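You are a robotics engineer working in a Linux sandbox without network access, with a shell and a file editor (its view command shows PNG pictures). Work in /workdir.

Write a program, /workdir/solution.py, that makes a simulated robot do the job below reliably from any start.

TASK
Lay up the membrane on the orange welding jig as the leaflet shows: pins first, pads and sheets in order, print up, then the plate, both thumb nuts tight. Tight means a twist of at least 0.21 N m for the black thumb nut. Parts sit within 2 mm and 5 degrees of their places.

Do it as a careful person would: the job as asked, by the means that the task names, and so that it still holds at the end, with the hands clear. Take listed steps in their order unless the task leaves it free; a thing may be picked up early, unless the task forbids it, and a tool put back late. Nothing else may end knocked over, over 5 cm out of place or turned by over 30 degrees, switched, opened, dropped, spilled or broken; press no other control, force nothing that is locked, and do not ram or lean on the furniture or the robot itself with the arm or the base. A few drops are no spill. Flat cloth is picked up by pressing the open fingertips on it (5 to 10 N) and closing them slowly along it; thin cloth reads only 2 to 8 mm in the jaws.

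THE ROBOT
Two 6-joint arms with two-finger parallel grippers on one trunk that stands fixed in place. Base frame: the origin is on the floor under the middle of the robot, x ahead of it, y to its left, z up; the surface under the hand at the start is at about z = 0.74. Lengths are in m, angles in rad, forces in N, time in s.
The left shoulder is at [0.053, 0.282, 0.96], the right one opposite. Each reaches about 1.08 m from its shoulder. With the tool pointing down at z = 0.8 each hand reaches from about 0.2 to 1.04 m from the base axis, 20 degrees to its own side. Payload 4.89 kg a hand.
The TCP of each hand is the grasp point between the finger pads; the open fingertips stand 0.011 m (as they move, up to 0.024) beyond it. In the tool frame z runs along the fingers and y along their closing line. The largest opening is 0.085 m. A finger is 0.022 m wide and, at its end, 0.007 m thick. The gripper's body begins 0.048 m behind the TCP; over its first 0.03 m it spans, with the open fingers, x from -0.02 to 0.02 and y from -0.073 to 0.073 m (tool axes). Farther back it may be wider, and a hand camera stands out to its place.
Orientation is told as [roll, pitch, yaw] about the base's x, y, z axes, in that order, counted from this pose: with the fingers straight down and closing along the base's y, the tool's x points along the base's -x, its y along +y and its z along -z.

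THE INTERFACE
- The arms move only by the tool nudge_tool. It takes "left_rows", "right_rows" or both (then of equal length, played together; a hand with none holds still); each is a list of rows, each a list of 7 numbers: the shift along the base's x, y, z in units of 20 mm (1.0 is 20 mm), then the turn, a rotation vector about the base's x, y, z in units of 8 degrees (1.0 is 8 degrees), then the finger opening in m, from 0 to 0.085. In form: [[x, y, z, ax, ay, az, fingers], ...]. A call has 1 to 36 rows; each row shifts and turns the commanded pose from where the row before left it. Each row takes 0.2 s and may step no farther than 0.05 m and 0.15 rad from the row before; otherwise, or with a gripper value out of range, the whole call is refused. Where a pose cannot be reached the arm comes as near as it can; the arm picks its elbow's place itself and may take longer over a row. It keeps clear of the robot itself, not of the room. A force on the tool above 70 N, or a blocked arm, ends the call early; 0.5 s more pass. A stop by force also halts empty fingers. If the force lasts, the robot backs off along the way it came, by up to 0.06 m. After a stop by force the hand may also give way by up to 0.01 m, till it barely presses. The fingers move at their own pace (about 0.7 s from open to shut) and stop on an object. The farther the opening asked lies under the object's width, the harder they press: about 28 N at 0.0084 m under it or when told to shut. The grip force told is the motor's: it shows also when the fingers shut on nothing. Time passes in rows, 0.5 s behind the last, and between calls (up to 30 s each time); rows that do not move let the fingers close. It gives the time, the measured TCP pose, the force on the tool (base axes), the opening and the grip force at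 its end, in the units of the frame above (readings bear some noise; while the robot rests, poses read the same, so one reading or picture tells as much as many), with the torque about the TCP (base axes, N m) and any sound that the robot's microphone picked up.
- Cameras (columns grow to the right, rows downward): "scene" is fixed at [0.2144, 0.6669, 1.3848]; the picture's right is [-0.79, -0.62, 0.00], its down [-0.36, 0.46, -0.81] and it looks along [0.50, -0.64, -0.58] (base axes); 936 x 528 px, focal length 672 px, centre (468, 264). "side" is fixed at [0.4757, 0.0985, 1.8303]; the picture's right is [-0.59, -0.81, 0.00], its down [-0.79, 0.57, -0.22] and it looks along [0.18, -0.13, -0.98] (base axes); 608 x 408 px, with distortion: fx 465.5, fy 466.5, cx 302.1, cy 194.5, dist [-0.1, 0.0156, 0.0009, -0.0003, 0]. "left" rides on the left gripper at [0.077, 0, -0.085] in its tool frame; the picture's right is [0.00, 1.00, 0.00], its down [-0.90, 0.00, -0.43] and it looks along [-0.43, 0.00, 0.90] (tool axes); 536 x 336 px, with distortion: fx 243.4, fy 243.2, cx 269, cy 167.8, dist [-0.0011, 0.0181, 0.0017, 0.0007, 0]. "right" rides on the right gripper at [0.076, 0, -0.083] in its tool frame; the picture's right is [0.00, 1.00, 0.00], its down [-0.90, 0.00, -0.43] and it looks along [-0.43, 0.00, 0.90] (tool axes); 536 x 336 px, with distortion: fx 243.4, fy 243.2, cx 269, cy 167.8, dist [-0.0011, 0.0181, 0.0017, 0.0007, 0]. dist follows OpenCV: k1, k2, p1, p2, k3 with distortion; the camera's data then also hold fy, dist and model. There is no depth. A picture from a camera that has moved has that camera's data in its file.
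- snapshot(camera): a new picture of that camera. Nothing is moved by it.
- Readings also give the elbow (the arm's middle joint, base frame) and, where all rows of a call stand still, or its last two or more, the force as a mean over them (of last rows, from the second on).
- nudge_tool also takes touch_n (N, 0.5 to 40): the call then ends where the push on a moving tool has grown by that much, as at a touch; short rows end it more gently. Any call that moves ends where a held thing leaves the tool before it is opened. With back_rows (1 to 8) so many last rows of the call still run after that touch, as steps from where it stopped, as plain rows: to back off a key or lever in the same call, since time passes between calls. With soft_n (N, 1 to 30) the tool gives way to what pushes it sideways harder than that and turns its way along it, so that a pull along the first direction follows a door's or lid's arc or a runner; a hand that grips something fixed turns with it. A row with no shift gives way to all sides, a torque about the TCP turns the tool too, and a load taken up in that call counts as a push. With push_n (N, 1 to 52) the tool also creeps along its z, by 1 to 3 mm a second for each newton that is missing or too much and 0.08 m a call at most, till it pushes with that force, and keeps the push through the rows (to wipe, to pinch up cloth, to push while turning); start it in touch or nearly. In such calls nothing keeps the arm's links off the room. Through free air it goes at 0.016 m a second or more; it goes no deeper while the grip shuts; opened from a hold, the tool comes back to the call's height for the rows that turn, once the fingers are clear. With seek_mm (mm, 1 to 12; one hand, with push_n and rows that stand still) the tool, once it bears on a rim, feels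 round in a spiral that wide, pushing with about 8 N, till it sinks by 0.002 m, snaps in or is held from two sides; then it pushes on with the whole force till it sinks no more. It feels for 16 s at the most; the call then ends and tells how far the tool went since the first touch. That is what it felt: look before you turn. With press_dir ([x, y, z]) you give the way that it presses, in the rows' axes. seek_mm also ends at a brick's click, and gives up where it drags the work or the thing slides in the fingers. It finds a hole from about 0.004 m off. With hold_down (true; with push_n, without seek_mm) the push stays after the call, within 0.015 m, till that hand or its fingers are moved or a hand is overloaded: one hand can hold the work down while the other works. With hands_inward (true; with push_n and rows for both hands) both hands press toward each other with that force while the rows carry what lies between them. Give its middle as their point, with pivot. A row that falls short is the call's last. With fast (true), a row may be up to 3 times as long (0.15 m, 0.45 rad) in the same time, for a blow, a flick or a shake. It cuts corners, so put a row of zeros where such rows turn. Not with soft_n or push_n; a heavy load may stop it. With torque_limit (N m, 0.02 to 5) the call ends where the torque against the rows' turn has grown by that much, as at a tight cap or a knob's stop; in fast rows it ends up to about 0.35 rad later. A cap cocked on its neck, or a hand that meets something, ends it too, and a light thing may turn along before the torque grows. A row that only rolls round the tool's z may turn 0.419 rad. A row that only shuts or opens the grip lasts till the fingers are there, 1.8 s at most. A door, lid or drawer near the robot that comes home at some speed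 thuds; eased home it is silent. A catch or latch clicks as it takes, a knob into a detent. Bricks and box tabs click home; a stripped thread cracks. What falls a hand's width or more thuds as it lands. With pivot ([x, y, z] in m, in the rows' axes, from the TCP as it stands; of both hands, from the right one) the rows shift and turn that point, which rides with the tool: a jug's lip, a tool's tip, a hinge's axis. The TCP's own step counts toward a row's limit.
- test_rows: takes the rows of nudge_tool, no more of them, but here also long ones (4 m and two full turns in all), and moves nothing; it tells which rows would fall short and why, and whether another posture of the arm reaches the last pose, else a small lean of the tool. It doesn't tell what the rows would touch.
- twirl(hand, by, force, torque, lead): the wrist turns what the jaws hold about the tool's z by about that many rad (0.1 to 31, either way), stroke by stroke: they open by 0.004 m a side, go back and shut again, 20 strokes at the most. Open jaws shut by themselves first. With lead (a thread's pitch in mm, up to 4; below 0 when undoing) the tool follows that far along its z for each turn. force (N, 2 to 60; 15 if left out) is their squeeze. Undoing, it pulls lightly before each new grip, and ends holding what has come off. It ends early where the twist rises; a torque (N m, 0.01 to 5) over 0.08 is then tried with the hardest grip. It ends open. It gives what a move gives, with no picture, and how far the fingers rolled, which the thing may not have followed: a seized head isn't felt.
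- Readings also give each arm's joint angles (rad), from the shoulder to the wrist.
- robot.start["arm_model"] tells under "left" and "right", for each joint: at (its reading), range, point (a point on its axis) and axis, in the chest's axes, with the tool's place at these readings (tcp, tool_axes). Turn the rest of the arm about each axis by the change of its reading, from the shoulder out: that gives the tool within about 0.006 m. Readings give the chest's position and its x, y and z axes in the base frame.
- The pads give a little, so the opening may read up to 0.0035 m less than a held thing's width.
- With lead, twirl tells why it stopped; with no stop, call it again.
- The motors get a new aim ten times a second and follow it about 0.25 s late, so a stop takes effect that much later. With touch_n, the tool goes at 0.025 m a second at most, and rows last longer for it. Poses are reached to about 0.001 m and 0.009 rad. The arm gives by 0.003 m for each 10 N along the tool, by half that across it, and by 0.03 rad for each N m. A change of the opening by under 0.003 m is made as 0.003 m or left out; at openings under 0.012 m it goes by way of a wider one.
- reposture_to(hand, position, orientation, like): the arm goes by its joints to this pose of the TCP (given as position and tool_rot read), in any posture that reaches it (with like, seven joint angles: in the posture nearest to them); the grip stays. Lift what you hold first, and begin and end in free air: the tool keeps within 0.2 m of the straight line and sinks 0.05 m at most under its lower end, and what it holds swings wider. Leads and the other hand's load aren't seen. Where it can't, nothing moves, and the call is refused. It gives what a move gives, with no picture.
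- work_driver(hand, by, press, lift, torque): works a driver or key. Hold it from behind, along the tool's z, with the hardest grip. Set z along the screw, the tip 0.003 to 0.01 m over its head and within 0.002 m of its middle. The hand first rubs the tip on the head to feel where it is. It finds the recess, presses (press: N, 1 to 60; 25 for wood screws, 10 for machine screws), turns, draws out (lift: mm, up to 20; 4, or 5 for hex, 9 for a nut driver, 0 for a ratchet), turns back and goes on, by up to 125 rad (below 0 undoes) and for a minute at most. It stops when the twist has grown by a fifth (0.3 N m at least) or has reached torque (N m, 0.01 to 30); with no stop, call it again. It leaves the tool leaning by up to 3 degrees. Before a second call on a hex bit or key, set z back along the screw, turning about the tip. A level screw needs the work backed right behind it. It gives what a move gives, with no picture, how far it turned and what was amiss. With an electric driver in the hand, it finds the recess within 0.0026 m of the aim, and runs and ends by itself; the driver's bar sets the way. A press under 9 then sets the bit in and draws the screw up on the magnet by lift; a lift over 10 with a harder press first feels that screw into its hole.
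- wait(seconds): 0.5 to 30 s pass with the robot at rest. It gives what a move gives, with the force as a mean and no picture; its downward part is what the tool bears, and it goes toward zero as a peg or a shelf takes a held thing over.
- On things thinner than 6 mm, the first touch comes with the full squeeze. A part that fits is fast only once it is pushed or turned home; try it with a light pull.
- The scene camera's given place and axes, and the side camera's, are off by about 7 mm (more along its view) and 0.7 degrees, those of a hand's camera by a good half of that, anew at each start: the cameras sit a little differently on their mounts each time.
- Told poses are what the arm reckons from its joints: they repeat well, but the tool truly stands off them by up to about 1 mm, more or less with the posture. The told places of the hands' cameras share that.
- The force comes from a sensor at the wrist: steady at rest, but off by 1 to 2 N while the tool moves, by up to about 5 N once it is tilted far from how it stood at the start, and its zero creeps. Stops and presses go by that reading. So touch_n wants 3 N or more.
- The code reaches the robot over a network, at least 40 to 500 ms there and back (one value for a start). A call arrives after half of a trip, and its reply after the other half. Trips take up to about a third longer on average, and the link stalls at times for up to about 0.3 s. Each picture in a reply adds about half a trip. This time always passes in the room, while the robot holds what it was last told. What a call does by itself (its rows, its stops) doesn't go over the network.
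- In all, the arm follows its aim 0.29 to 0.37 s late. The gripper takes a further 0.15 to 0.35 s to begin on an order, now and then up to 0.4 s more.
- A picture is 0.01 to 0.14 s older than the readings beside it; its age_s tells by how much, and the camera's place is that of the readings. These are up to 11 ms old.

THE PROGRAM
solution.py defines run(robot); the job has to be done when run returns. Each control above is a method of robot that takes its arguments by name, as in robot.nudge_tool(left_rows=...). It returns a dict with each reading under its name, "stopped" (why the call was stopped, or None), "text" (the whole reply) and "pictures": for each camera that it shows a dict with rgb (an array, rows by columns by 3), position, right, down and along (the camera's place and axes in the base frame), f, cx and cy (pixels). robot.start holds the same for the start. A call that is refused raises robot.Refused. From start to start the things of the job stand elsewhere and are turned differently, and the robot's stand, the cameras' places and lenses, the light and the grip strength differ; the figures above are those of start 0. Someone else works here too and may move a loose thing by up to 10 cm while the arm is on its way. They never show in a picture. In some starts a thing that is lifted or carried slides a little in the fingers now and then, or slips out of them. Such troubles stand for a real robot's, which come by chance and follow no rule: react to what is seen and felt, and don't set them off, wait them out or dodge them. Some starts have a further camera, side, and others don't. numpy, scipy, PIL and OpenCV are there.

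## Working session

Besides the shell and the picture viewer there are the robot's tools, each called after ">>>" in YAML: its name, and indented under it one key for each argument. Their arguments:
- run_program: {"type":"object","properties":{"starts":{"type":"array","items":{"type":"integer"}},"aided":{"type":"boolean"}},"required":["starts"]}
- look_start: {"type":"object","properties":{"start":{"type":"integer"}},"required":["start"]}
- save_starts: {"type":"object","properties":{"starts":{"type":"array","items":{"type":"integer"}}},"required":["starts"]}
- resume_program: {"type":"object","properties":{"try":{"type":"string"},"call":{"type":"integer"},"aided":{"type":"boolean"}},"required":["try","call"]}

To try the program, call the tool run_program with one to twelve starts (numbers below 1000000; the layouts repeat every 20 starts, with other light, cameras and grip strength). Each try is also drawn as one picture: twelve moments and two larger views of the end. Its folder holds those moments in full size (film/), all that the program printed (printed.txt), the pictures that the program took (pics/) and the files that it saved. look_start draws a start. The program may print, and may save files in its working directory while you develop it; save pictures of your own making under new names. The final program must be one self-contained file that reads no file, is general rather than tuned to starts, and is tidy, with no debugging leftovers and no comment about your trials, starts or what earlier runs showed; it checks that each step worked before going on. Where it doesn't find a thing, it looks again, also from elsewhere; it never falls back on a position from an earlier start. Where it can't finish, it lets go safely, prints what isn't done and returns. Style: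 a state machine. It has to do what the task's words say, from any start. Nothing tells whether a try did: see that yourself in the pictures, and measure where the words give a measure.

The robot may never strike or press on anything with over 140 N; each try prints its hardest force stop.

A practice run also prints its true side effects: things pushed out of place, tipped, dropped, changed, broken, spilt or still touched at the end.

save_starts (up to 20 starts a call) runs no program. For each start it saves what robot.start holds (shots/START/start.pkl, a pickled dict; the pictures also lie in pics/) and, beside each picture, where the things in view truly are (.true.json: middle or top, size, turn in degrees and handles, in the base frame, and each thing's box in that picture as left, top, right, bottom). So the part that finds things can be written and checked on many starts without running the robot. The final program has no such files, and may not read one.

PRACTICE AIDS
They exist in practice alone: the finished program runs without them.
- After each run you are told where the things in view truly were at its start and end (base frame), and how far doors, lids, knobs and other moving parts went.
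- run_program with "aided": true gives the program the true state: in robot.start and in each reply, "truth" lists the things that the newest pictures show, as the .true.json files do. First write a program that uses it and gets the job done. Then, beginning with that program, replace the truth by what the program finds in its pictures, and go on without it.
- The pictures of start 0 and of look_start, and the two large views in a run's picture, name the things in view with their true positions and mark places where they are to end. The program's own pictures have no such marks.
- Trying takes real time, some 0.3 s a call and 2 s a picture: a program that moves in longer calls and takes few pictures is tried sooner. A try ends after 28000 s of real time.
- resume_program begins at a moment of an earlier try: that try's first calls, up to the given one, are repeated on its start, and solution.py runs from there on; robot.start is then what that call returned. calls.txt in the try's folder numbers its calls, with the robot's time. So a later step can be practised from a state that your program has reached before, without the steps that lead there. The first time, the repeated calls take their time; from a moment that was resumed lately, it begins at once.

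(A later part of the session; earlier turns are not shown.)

```bash
cd /workdir && ls -la dev dev/src tmp | head -120 && cat dev/build.sh && wc -l dev/src/*.py dev/src_v1/*.py
```

```text
dev:
total 92
drwxr-xr-x 4 agent agent 4096 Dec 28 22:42 .
drwxr-xr-x 9 agent agent 4096 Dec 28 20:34 ..
-rwxr-xr-x 1 agent agent  646 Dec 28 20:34 build.sh
-rw-r--r-- 1 agent agent 1690 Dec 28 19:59 collect1.py
-rw-r--r-- 1 agent agent 2859 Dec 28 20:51 data.py
-rw-r--r-- 1 agent agent 3918 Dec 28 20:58 debug.py
-rw-r--r-- 1 agent agent 1017 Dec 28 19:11 e1.py
-rw-r--r-- 1 agent agent 1054 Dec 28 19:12 e2.py
-rw-r--r-- 1 agent agent 1473 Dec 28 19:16 e3.py
-rw-r--r-- 1 agent agent 1055 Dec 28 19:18 e4.py
-rw-r--r-- 1 agent agent 2652 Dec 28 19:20 e5.py
-rw-r--r-- 1 agent agent 1589 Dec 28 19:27 e6.py
-rw-r--r-- 1 agent agent 2362 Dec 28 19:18 lib0.py
-rw-r--r-- 1 agent agent 2606 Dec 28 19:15 m1.py
-rw-r--r-- 1 agent agent 1455 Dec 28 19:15 m2.py
-rw-r--r-- 1 agent agent  741 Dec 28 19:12 mont.py
-rw-r--r-- 1 agent agent    0 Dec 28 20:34 skip.txt
drwxr-xr-x 2 agent agent 4096 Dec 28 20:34 src
drwxr-xr-x 2 agent agent 4096 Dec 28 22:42 src_v1
-rw-r--r-- 1 agent agent 1523 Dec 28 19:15 vis0.py
-rw-r--r-- 1 agent agent 1293 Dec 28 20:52 x1.py
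-rw-r--r-- 1 agent agent 3366 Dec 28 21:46 x2.py
-rw-r--r-- 1 agent agent 3860 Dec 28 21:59 x3.py
-rw-r--r-- 1 agent agent 2877 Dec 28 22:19 x4.py

dev/src:
total 96
drwxr-xr-x 2 agent agent  4096 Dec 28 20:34 .
drwxr-xr-x 4 agent agent  4096 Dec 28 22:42 ..
-rw-r--r-- 1 agent agent  9265 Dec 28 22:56 a_head.py
-rw-r--r-- 1 agent agent  3452 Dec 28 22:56 b_view.py
-rw-r--r-- 1 agent agent  6712 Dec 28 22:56 c_fit.py
-rw-r--r-- 1 agent agent 18789 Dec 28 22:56 d_find.py
-rw-r--r-- 1 agent agent  7184 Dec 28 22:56 e_bench.py
-rw-r--r-- 1 agent agent  6377 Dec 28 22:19 f_arm.py
-rw-r--r-- 1 agent agent  7317 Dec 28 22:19 g_plan.py
-rw-r--r-- 1 agent agent 16973 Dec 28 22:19 h_job.py

tmp:
total 10572
drwxr-xr-x 2 agent agent    4096 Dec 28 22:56 .
drwxr-xr-x 9 agent agent    4096 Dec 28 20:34 ..
-rw-r--r-- 1 agent agent  206298 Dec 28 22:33 a.jpg
-rw-r--r-- 1 agent agent 1281607 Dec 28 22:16 a.png
-rw-r--r-- 1 agent agent  820828 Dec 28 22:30 b.jpg
-rw-r--r-- 1 agent agent    7690 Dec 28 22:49 bench_20.pkl
-rw-r--r-- 1 agent agent    7690 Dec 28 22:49 bench_21.pkl
-rw-r--r-- 1 agent agent    7690 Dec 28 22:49 bench_22.pkl
-rw-r--r-- 1 agent agent    7690 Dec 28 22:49 bench_23.pkl
-rw-r--r-- 1 agent agent    7690 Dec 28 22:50 bench_24.pkl
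-rw-r--r-- 1 agent agent    7690 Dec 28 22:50 bench_25.pkl
-rw-r--r-- 1 agent agent    7690 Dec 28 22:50 bench_26.pkl
-rw-r--r-- 1 agent agent    7690 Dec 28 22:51 bench_27.pkl
-rw-r--r-- 1 agent agent    7440 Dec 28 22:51 bench_28.pkl
-rw-r--r-- 1 agent agent    7690 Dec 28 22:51 bench_29.pkl
-rw-r--r-- 1 agent agent    7440 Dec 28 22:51 bench_30.pkl
-rw-r--r-- 1 agent agent    7690 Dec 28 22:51 bench_31.pkl
-rw-r--r-- 1 agent agent    7690 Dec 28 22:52 bench_32.pkl
-rw-r--r-- 1 agent agent    7690 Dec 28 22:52 bench_34.pkl
-rw-r--r-- 1 agent agent    7440 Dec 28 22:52 bench_36.pkl
-rw-r--r-- 1 agent agent    7440 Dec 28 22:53 bench_50.pkl
-rw-r--r-- 1 agent agent    7690 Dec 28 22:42 bench_81.pkl
-rw-r--r-- 1 agent agent    7690 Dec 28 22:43 bench_87.pkl
-rw-r--r-- 1 agent agent    7440 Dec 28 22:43 bench_88.pkl
-rw-r--r-- 1 agent agent    7690 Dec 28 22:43 bench_91.pkl
-rw-r--r-- 1 agent agent    7690 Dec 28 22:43 bench_92.pkl
-rw-r--r-- 1 agent agent    7690 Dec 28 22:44 bench_93.pkl
-rw-r--r-- 1 agent agent    7690 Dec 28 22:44 bench_94.pkl
-rw-r--r-- 1 agent agent    7690 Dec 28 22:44 bench_97.pkl
-rw-r--r-- 1 agent agent     176 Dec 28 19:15 cal1.npy
-rw-r--r-- 1 agent agent     613 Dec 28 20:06 cal_20.pkl
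-rw-r--r-- 1 agent agent     613 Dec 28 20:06 cal_21.pkl
-rw-r--r-- 1 agent agent     613 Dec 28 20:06 cal_22.pkl
-rw-r--r-- 1 agent agent     613 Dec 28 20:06 cal_23.pkl
-rw-r--r-- 1 agent agent     613 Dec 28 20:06 cal_24.pkl
-rw-r--r-- 1 agent agent     613 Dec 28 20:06 cal_25.pkl
-rw-r--r-- 1 agent agent     613 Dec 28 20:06 cal_26.pkl
-rw-r--r-- 1 agent agent     613 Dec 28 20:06 cal_27.pkl
-rw-r--r-- 1 agent agent     613 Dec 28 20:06 cal_28.pkl
-rw-r--r-- 1 agent agent     613 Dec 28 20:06 cal_29.pkl
-rw-r--r-- 1 agent agent     613 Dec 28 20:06 cal_30.pkl
-rw-r--r-- 1 agent agent     613 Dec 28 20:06 cal_31.pkl
-rw-r--r-- 1 agent agent     613 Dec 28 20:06 cal_32.pkl
-rw-r--r-- 1 agent agent     613 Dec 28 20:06 cal_34.pkl
-rw-r--r-- 1 agent agent     613 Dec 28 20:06 cal_36.pkl
-rw-r--r-- 1 agent agent     613 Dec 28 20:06 cal_50.pkl
-rw-r--r-- 1 agent agent    1070 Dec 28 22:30 drops.py
-rw-r--r-- 1 agent agent    4002 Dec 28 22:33 gen.py
-rw-r--r-- 1 agent agent     799 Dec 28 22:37 layouts.py
-rwxr-xr-x 1 agent agent     300 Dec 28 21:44 lg
-rw-r--r-- 1 agent agent    5994 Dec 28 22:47 new.py
-rw-r--r-- 1 agent agent 6096646 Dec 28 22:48 o.png
-rwxr-xr-x 1 agent agent      79 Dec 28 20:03 py
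-rw-r--r-- 1 agent agent  454665 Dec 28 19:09 scenes0.jpg
-rw-r--r-- 1 agent agent  487447 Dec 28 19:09 scenes1.jpg
-rw-r--r-- 1 agent agent  495983 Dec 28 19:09 scenes2.jpg
-rw-r--r-- 1 agent agent  458987 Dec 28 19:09 scenes3.jpg
-rw-r--r-- 1 agent agent   76069 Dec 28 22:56 sol.py
-rw-r--r-- 1 agent agent     224 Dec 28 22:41 t0.py
-rw-r--r-- 1 agent agent     453 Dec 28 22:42 u1.py
-rw-r--r-- 1 agent agent    1023 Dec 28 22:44 u2.py
-rw-r--r-- 1 agent agent    1377 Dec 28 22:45 u3.py
-rw-r--r-- 1 agent agent    1091 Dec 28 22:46 u4.py
-rw-r--r-- 1 agent agent    1230 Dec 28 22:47 u5.py
-rw-r--r-- 1 agent agent    2146 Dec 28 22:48 u6.py
-rw-r--r-- 1 agent agent    1312 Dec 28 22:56 u7.py
-rw-r--r-- 1 agent agent     130 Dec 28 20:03 v1.py
-rw-r--r-- 1 agent agent    1356 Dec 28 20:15 v10.py
-rw-r--r-- 1 agent agent     409 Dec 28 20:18 v11.py
-rw-r--r-- 1 agent agent    1653 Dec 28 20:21 v12.py
-rw-r--r-- 1 agent agent    1427 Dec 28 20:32 v13.py
-rw-r--r-- 1 agent agent     201 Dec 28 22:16 v14.py
-rw-r--r-- 1 agent agent     898 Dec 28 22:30 v15.py
-rw-r--r-- 1 agent agent    1049 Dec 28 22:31 v16.py
-rw-r--r-- 1 agent agent    1949 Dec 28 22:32 v17.py
-rw-r--r-- 1 agent agent    1041 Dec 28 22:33 v18.py
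-rw-r--r-- 1 agent agent    1327 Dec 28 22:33 v19.py
-rw-r--r-- 1 agent agent    1233 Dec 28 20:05 v2.py
#!/bin/bash
# dev/build.sh [final]  -> solution.py
cd /workdir
cat dev/src/[a-h]_*.py > solution.py
if [ "$1" != final ]; then
python3 - >> solution.py <<'P'
import re
s=open('/workdir/dev/src/h_job.py').read()
skip={'__init__','run','load','travel','park','use','look_from','grips_part','check_hold','let_go','align','lower_part','feel_in'}
skip|=set(open('/workdir/dev/skip.txt').read().split())
print('\n_STATES=',[n for n in re.findall(r'^    def (\w+)\(self',s,re.M) if n not in skip])
P
cat dev/debug.py >> solution.py
[ -n "$2" ] && cat $2 >> solution.py
fi
python3 -m pyflakes solution.py 2>/dev/null || python3 -m py_compile solution.py
   239 dev/src/a_head.py
    78 dev/src/b_view.py
   134 dev/src/c_fit.py
   400 dev/src/d_find.py
   135 dev/src/e_bench.py
   139 dev/src/f_arm.py
   150 dev/src/g_plan.py
   385 dev/src/h_job.py
   201 dev/src_v1/a_head.py
    67 dev/src_v1/b_view.py
    92 dev/src_v1/c_fit.py
   316 dev/src_v1/d_find.py
    82 dev/src_v1/e_bench.py
   139 dev/src_v1/f_arm.py
   150 dev/src_v1/g_plan.py
   385 dev/src_v1/h_job.py
  3092 total
```

```bash
cd /workdir && cat dev/src/a_head.py dev/src/b_view.py
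```

```text
"""Lay up the membrane stack on the welding jig.

A state machine (class Job) finds the jig, calibrates both hand cameras on it, surveys the
bench and then works through the leaflet: three pins, pad, green, yellow, white and blue
sheet, pad, plate and two thumb nuts.  Lengths are in m, angles in rad, forces in N.
"""
from copy import copy
from dataclasses import dataclass
from itertools import islice, product

import cv2
import numpy as np
from scipy import ndimage
from scipy.spatial.transform import Rotation

BENCH = 0.74                        # height of the bench as told; refined by touch

# The jig, in its own frame: origin on the bench under its middle, y along the bed.
BASE_SIZE = (0.110, 0.290, 0.012)
BED_SIZE = (0.044, 0.250, 0.028)
BUSHINGS = ((0.0, -0.082), (0.012, 0.082), (-0.012, 0.082))
STUDS = ((0.0, 0.108), (0.0, -0.108))
STUD_SIZE = (0.008, 0.008, 0.059)
SCREWS = ((0.045, 0.135), (-0.045, 0.135), (0.045, -0.135), (-0.045, -0.135))
SCREW_RADIUS = 0.0037
LABEL = (-0.040, 0.0164, 0.121)     # its middle's x, its width and its length
PIN_SEAT = 0.016                    # height of a seated pin's foot

# The parts. Each has its origin in the middle of its underside and lies as it will on the jig.
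SIZES = {'pin': (0.010, 0.010, 0.029), 'nut': (0.030, 0.030, 0.017),
         'pad': (0.050, 0.250, 0.003), 'plate': (0.050, 0.250, 0.008),
         'green': (0.050, 0.250, 0.001), 'yellow': (0.050, 0.250, 0.001),
         'white': (0.050, 0.250, 0.001), 'blue': (0.050, 0.250, 0.001)}
LEAFLET = ('pin', 'pin', 'pin', 'pad', 'green', 'yellow', 'white', 'blue', 'pad', 'plate', 'nut', 'nut')
LAYERS = ('pad', 'green', 'yellow', 'blue', 'white', 'plate')
PROFILES = {'pin': ((0.005, 0.0), (0.005, 0.0225), (0.0045, 0.025), (0.0027, 0.029)),      # radius and height
            'nut': ((0.008, 0.0), (0.0145, 0.007), (0.0145, 0.017))}
NUT_LEAN = 0.75                     # at which a nut rests on its boss and its rim
PIN_TIP_RADIUS, BORE_RADIUS = 0.003, 0.004
PIN_HOLE_RADIUS, STUD_HOLE_RADIUS = 0.0056, 0.0052

# What else stands on the bench.
RACK_HEIGHT, RACK_BARS, RACK_OVERHANG = 0.028, (-0.075, 0.0, 0.075), 0.042
HOLDER_SIZE = (0.030, 0.126, 0.010)
BOARD_SIZE, BOARD_SLOPE = (0.330, 0.420, 0.004), 0.95       # the leaflet's sloping board

# Colours as log(red / green) and log(blue / green).
HUES = {'mat': (-0.42, -0.18), 'grey': (0.0, -0.02), 'jig': (0.60, -0.33), 'pad': (0.80, -0.20),
        'green': (-0.83, -0.30), 'yellow': (0.15, -0.94), 'blue': (-0.65, 0.55)}
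BRASS = (0.28, -1.0)

UP = np.array([0.0, 0.0, 1.0])
FINGERS_DOWN = np.diag([-1.0, 1.0, -1.0])
WIDE_OPEN, FINGER_WIDTH = 0.085, 0.022


class Trouble(Exception):
    """A step did not work."""


# ---------------------------------------------------------------- geometry

def turn(vector):
    return Rotation.from_rotvec(vector).as_matrix()


def turn_vector(matrix):
    return Rotation.from_matrix(matrix).as_rotvec()


def unit(vector):
    return vector / np.linalg.norm(vector, axis=-1, keepdims=True)


def wrap(angle, period=2 * np.pi):
    return (angle + period / 2) % period - period / 2


class Pose:
    """A place p and axes R; calling it maps points from its own frame."""

    def __init__(self, p=(0, 0, 0), R=None):
        self.p = np.array(p, float)
        self.R = np.eye(3) if R is None else R

    @classmethod
    def flat(cls, x, y, z, yaw=0.0):
        return cls((x, y, z), turn(yaw * UP))

    def __call__(self, points):
        return np.asarray(points, float) @ self.R.T + self.p

    def __mul__(self, other):
        return Pose(self(other.p), self.R @ other.R)

    def inverse(self):
        return Pose(-self.R.T @ self.p, self.R.T)

    def shifted(self, shift):
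        return Pose(self.p + shift, self.R)

    def nudged(self, step):
        """Shifted by step[:3] and turned by step[3:], both in its own axes."""
        return self * Pose(step[:3], turn(step[3:6]))

    def tipped(self, angle):
        return self * Pose(R=turn((angle, 0, 0)))

    def toward(self, other, share):
        return Pose(self.p + share * (other.p - self.p), self.R @ turn(share * turn_vector(self.R.T @ other.R)))

    def near(self, other, distance, angle):
        return np.linalg.norm(other.p - self.p) < distance and np.linalg.norm(turn_vector(self.R.T @ other.R)) < angle

    @property
    def yaw(self):
        return np.arctan2(-self.R[0, 1], self.R[1, 1])

    @property
    def tilt(self):
        return np.arccos(np.clip(self.R[2, 2], -1, 1))

    @property
    def hinge(self):
        """The yaw of a level frame that has this pose's z axis once it is tipped by the tilt."""
        return np.arctan2(self.R[0, 2], -self.R[1, 2])


def tool_axes(yaw, lean=(0.0, 0.0)):
    """Fingers down, turned by yaw, then leaned by a level rotation vector."""
    return turn([lean[0], lean[1], 0.0]) @ turn(yaw * UP) @ FINGERS_DOWN


def split_axes(R):
    """The inverse of tool_axes: [yaw, lean x, lean y]."""
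    axis = np.cross(-UP, R[:, 2])
    sine = np.linalg.norm(axis)
    lean = axis * (np.arctan2(sine, -R[2, 2]) / sine) if sine > 1e-9 else np.zeros(3)
    return np.array([Pose(R=turn(-lean) @ R).yaw, lean[0], lean[1]])


def corners(x, y, z):
    return np.array([(a, b, c) for a in x for b in y for c in z], float)


def discs(*profile):
    """Points on level circles about the z axis, each given by its radius and its height."""
    angles = np.arange(16) * np.pi / 8
    return np.array([(radius * np.cos(a), radius * np.sin(a), z) for radius, z in profile for a in angles])


@dataclass(eq=False)
class Box:
    """A box that stands on the origin of its pose: a part, or something to keep clear of."""
    kind: str
    pose: Pose
    size: tuple = None
    placed: bool = False

    def __post_init__(self):
        self.size = np.array(SIZES[self.kind] if self.size is None else self.size, float)

    @classmethod
    def about(cls, kind, middle):
        return cls(kind, middle * Pose((0, 0, -SIZES[kind][2] / 2)))

    @property
    def middle(self):
        return self.pose(self.size * UP / 2)

    @property
    def top(self):
        return self.corners()[:, 2].max()

    @property
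    def upright(self):
        return self.pose.tilt < 0.1

    def corners(self, margin=0.0):
        x, y, z = self.size / (2, 2, 1) + margin
        return self.pose(corners((-x, x), (-y, y), (0.0, z)))

    def hull(self):
        """Points that span its shape."""
        return self.pose(discs((0, 0), *PROFILES[self.kind])) if self.kind in PROFILES else self.corners()

    def coincides(self, other):
        """Whether two parts can only be sightings of the same thing."""
        distance = np.linalg.norm(self.middle - other.middle)
        if self.kind in LAYERS:
            return other.kind in LAYERS and not other.placed and distance < 0.012
        return other.kind in PROFILES and distance < 0.42 * (self.size[0] + other.size[0])

    def covers(self, points, margin=0.0):
        """Whether points lie over it."""
        plan = self.pose.inverse()(np.asarray(points) * (1, 1, 0) + self.middle * UP)[..., :2]
        return np.all(abs(plan) < self.size[:2] / 2 + margin, -1)


def fingertip(opening):
    """How far the fingertips stand beyond the TCP."""
    return np.interp(opening, [0.01, 0.02, 0.03, 0.05, 0.066, 0.085],
                     [0.0243, 0.0241, 0.0237, 0.0211, 0.0172, 0.011])


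def hand_pieces(opening):
    """The gripper as convex pieces in the tool frame, each given by 8 corners."""
    tip, y = fingertip(opening), opening / 2

    def piece(near, far):
        return np.vstack([corners((-x, x), ys, (z,)) for x, ys, z in (near, far)])

    finger = [piece((0.011, (y, y + 0.007), tip), (0.011, (y, y + 0.008), tip - 0.038)),
              piece((0.008, (y, y + 0.011), tip - 0.007), (0.008, (y, y + 0.018), tip - 0.036)),
              piece((0.015, (y + 0.002, y + 0.018), tip - 0.036),
                    (0.020, (0.6 * y, y + 0.036), tip - 0.062)),
              piece((0.020, (0.6 * y, y + 0.036), tip - 0.062), (0.020, (0.0, 0.070), -0.078))]
    palm = piece((0.020, (-0.03, 0.03), -0.048), (0.038, (-0.04, 0.04), -0.078))
    return np.array(finger + [p * (1, -1, 1) for p in finger] + [palm])


UPPER_HAND = np.array([corners((0.030, 0.100), (-0.030, 0.030), (-0.125, -0.066)),      # the camera
                       corners((-0.045, 0.045), (-0.050, 0.050), (-0.140, -0.078)),
                       corners((-0.060, 0.060), (-0.060, 0.060), (-0.300, -0.140))])


def hand_solids(tool, opening):
    return tool(np.vstack([hand_pieces(opening), UPPER_HAND]))


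def gaps(solids, axes, boxes):
    """For each box, at least how far it is from convex solids whose edges run near these axes."""
    own = np.array([box.pose.R.T for box in boxes])
    crossed = np.cross(own[:, :, None], axes.T).reshape(-1, 9, 3)
    lines = unit(np.concatenate([own, np.broadcast_to(axes.T, own.shape), crossed + 1e-6 * UP], 1))
    middle = np.einsum('blk,bk->bl', lines, [box.middle for box in boxes])
    half = np.einsum('blk,bk->bl', abs(lines @ own.transpose(0, 2, 1)), [box.size / 2 for box in boxes])
    along = (solids @ lines.reshape(-1, 3).T).reshape(*solids.shape[:2], *middle.shape) - middle
    return (np.maximum(along.min(1), -along.max(1)) - half).max(2).min(0)


# ---------------------------------------------------------------- pictures

class View:
    """A picture from a hand camera, with the correction of that camera's mounting."""

    def __init__(self, picture, tool, opening, mounting):
        self.rgb = picture['rgb'].astype(np.float32)
        u, _, vt = np.linalg.svd(np.array([picture[k] for k in ('right', 'down', 'along')]).T)
        self.told = Pose(picture['position'], u @ vt)
        self.focal = np.array([picture['f'], picture.get('fy', picture['f'])])
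        self.centre = np.array([picture['cx'], picture['cy']])
        self.dist = np.array(picture.get('dist', np.zeros(5)), float)
        self.tool, self.opening = tool, opening
        self.remount(mounting)

    def remount(self, mounting):
        self.camera = self.told.nudged(mounting)
        self.clear = np.zeros(self.rgb.shape[:2], np.float32)
        self.clear[3:-1, 1:-1] = 1
        for piece in hand_pieces(self.opening):
            self.cover(self.clear, self.tool(piece))
        self.clear = cv2.erode(self.clear, np.ones((5, 5), np.uint8))

    def nudged(self, change):
        other = copy(self)
        other.camera = self.camera.nudged(change)
        return other

    def without(self, boxes):
        """The same view, blind wherever one of the boxes shows."""
        other = copy(self)
        other.clear = self.clear.copy()
        for box in boxes:
            self.cover(other.clear, box.corners(0.001))
        return other

    def project(self, points):
        q = (np.asarray(points, float) - self.camera.p) @ self.camera.R
        depth = np.maximum(q[..., 2], 1e-3)
        x, y = np.clip(q[..., 0] / depth, -9, 9), np.clip(q[..., 1] / depth, -9, 9)
        r2 = np.minimum(x * x + y * y, 2.0)
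        k1, k2, p1, p2, k3 = self.dist
        gain = 1 + r2 * (k1 + r2 * (k2 + r2 * k3))
        return self.centre + self.focal * np.stack(
            [x * gain + 2 * p1 * x * y + p2 * (r2 + 2 * x * x),
             y * gain + 2 * p2 * x * y + p1 * (r2 + 2 * y * y)], -1)

    def pixel_size(self, point):
        return np.linalg.norm(point - self.camera.p) / self.focal[0]

    def faces(self, points, slant=1.6):
        """Whether it looks down on points steeply enough."""
        sight = points - self.camera.p
        return np.hypot(sight[..., 0], sight[..., 1]) < -slant * sight[..., 2]

    def colours(self, points):
        """The colours of those of a two-dimensional array of points that are in view."""
        pixels = self.project(points)
        return self.sample(self.rgb, pixels)[self.sample(self.clear, pixels) > 0.99]

    def shows(self, point):
        return self.faces(point, 1.2) and len(self.colours([[point]])) > 0

    def cover(self, mask, points):
        """Strike a convex solid, as far as it is in front of the camera, out of a mask."""
        between = (points + np.linspace(0, 1, 12)[:, None, None, None] * (points[:, None] - points)).reshape(-1, 3)
        q = (between - self.camera.p) @ self.camera.R
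        between = between[np.hypot(q[:, 0], q[:, 1]) < 4 * q[:, 2]]
        if len(between):
            cv2.fillConvexPoly(mask, cv2.convexHull(np.round(self.project(between)).astype(np.int32)), 0)

    @staticmethod
    def sample(image, pixels):
        """Values of an image at a two-dimensional array of pixel places."""
        pixels = pixels.astype(np.float32)
        return cv2.remap(image, pixels[..., 0], pixels[..., 1], cv2.INTER_LINEAR)
```

```bash
cd /workdir && cat dev/src/c_fit.py
```

```text
# ---------------------------------------------------------------- fitting outlines to pictures
# An outline is an array of rows [point, tangent]; seen from above, its inside lies on the left.

def ring(x, y, z, radius, count=14):
    angle = np.arange(count) * 2 * np.pi / count
    c, s, zero = np.cos(angle), np.sin(angle), np.zeros(count)
    return np.stack([x + radius * c, y + radius * s, z + zero, -s, c, zero], -1)


def rectangle(x, y, z, width, length, step=0.004):
    rows = []
    for tx, ty in ((0, 1), (-1, 0), (0, -1), (1, 0)):
        half = (length if ty else width) / 2 - 0.003
        for along in np.linspace(-half, half, int(2 * half / step) + 2):
            rows.append([x + ty * width / 2 + tx * along, y - tx * length / 2 + ty * along, z, tx, ty, 0])
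    return np.array(rows)


def hole(outline):
    return outline * (1, 1, 1, -1, -1, -1)


def sharp_edges(outline, eye, depth):
    """Those top edges of a solid that show no side face, of this depth, to the eye."""
    sight = eye - outline[:, :3]
    return outline[depth * np.sum(sight * np.cross(outline[:, 3:], UP), 1) < 0.0004 * sight[:, 2]]


def trace(view, away, outline, pose, reach):
    """Look for an edge within reach pixels of each point of an outline.

    The image away grows across the edge; with three channels, it is about zero inside.
    """
    at = view.project(pose(outline[:, :3]))
    along = unit(view.project(pose(outline[:, :3] + 1e-4 * outline[:, 3:])) - at + 1e-9)
    out = along[:, ::-1] * (-1, 1)
    steps = np.arange(-reach - 2, reach + 2.1, 0.5)
    lines = at[:, None] + steps[:, None] * out[:, None]
    profile = sum(view.sample(away, lines + k * along[:, None]) for k in (-1, 0, 1)) / 3
    rise = ndimage.gaussian_filter1d(profile, 1.5, axis=1, order=1, mode='nearest')
    if away.ndim == 3:
        beyond = np.minimum(np.arange(len(steps)) + 4, len(steps) - 1)
        rise = np.sum(rise * unit(profile[:, beyond] + 1e-3), -1)
    nearness = (abs(steps) <= reach) / (1 + 0.5 * (steps / reach) ** 2)
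    best = np.clip(np.argmax(rise * nearness, 1), 1, len(steps) - 2)
    before, peak, after = (rise[np.arange(len(best)), best + k] for k in (-1, 0, 1))
    offset = steps[best] + np.clip((before - after) / np.minimum(before + after - 2 * peak, -1e-9), -2, 2) / 4
    seen = view.sample(view.clear, lines).min(1) > 0.99
    strength = np.where(seen & (peak > 0.9 * np.maximum(before, after)), np.clip(peak / 4 - 0.2, 0, 1), 0)
    return at + offset[:, None] * out, out, strength, seen


@dataclass
class Fit:
    pose: Pose
    mounting: np.ndarray        # what the cameras have to be nudged by
    share: float                # how much of the outline in view lies on an edge
    count: int                  # how many of its points do


def fit_outline(sights, pose, spread, mounting_spread=(0,) * 6, reaches=(5, 3, 2, 2), bleed=0.05):
    """Fit a pose to sights: each is a view, an image as trace takes it, and an outline.

    The spreads tell how far the pose (in its own axes) and the cameras may be off, and bleed by
    how many pixels all edges may seem grown or shrunk.
    """
    spread = np.r_[spread, mounting_spread, bleed]
    free = np.flatnonzero(spread)
    change = np.zeros(13)

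    def misses(change):
        moved = pose.nudged(change[:6])
        return change[12] + np.concatenate([
            np.sum((view.nudged(change[6:12]).project(moved(outline[:, :3])) - place) * out, 1)
            for (view, _, outline), (place, out, _, _) in zip(sights, edges)])

    for reach in reaches:
        edges = [trace(view.nudged(change[6:12]), away, outline, pose.nudged(change[:6]), reach)
                 for view, away, outline in sights]
        strength = np.concatenate([edge[2] for edge in edges])
        start, miss = change.copy(), misses(change)
        slopes = np.array([(misses(change + 1e-3 * spread * np.eye(13)[k]) - miss) * 1e3 for k in free])
        for scale in reach * np.array([1, 0.7, 0.5, 0.35, 0.3, 0.3]):
            left = miss + (change - start)[free] / spread[free] @ slopes
            weighted = slopes * strength / (1 + (left / scale) ** 2) ** 2
            pull = weighted @ left + change[free] / spread[free]
            change[free] -= np.linalg.solve(weighted @ slopes.T + np.eye(len(free)), pull) * spread[free]
    good = int(np.sum((abs(misses(change)) < 0.8) & (strength > 0.2)))
    seen = sum(edge[3].sum() for edge in edges)
    return Fit(pose.nudged(change[:6]), change[6:12], good / max(seen, 1), good)


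# ---------------------------------------------------------------- fitting silhouettes to pictures

COMPASS = discs((1.0, 0.0))[:, :2] @ turn(0.05 * UP)[:2, :2]


def contrast(view, evidence, solids, band):
    """For each convex solid, from -1 to 1: the evidence in a band inside its silhouette, less that outside."""
    pixels = view.project(solids)
    hull = np.take_along_axis(pixels, np.argmax(pixels @ COMPASS.T, 1)[..., None], 1)
    edge = np.roll(hull, -1, 1) - hull
    length = np.linalg.norm(edge, axis=-1)
    inward = unit(edge[..., ::-1] * (-1, 1) + 1e-9) * band / view.pixel_size(solids[0].mean(0))
    along = hull[:, :, None] + edge[:, :, None] * ((np.arange(9) + 0.5) / 9)[:, None]
    depth = inward[:, :, None] * np.tile([0.25, 0.6, 1.0], 3)[:, None]
    inside, outside = (view.sample(evidence, places.reshape(len(solids), -1, 2)).reshape(*length.shape, -1).mean(-1)
                       for places in (along + depth, along - depth))
    return np.sum((inside - outside) * length, 1) / (2 * length.sum(1) + 1e-6)


def fit_silhouettes(clues, part, spread, count=160):
    """The best score and pose of a part that a random search finds, within a spread about its middle.

    Each clue is a view, an image of evidence, points that span a solid in the part's frame, and a band.
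    """
    middle = Pose(part.middle, part.pose.R)
    half = part.size * UP / 2
    clues = [(view, evidence * view.clear, points - half, band) for view, evidence, points, band in clues]

    def scores(steps):
        axes, places = middle.R @ turn(steps[:, 3:]), middle(steps[:, None, :3])
        return sum(contrast(view, evidence, points @ axes.transpose(0, 2, 1) + places, band)
                   for view, evidence, points, band in clues) / len({clue[0] for clue in clues})

    random = np.random.default_rng(0)
    mean, covariance = np.zeros(6), np.diag(np.square(spread))
    for _ in range(9):
        steps = np.vstack([mean, random.multivariate_normal(mean, covariance, count)])
        best = steps[np.argsort(-scores(steps))[:count // 8]]
        mean, covariance = best.mean(0), 0.7 * np.cov(best.T) + 0.3 * covariance
    return scores(mean[None])[0], middle.nudged(mean) * Pose(-half)
```

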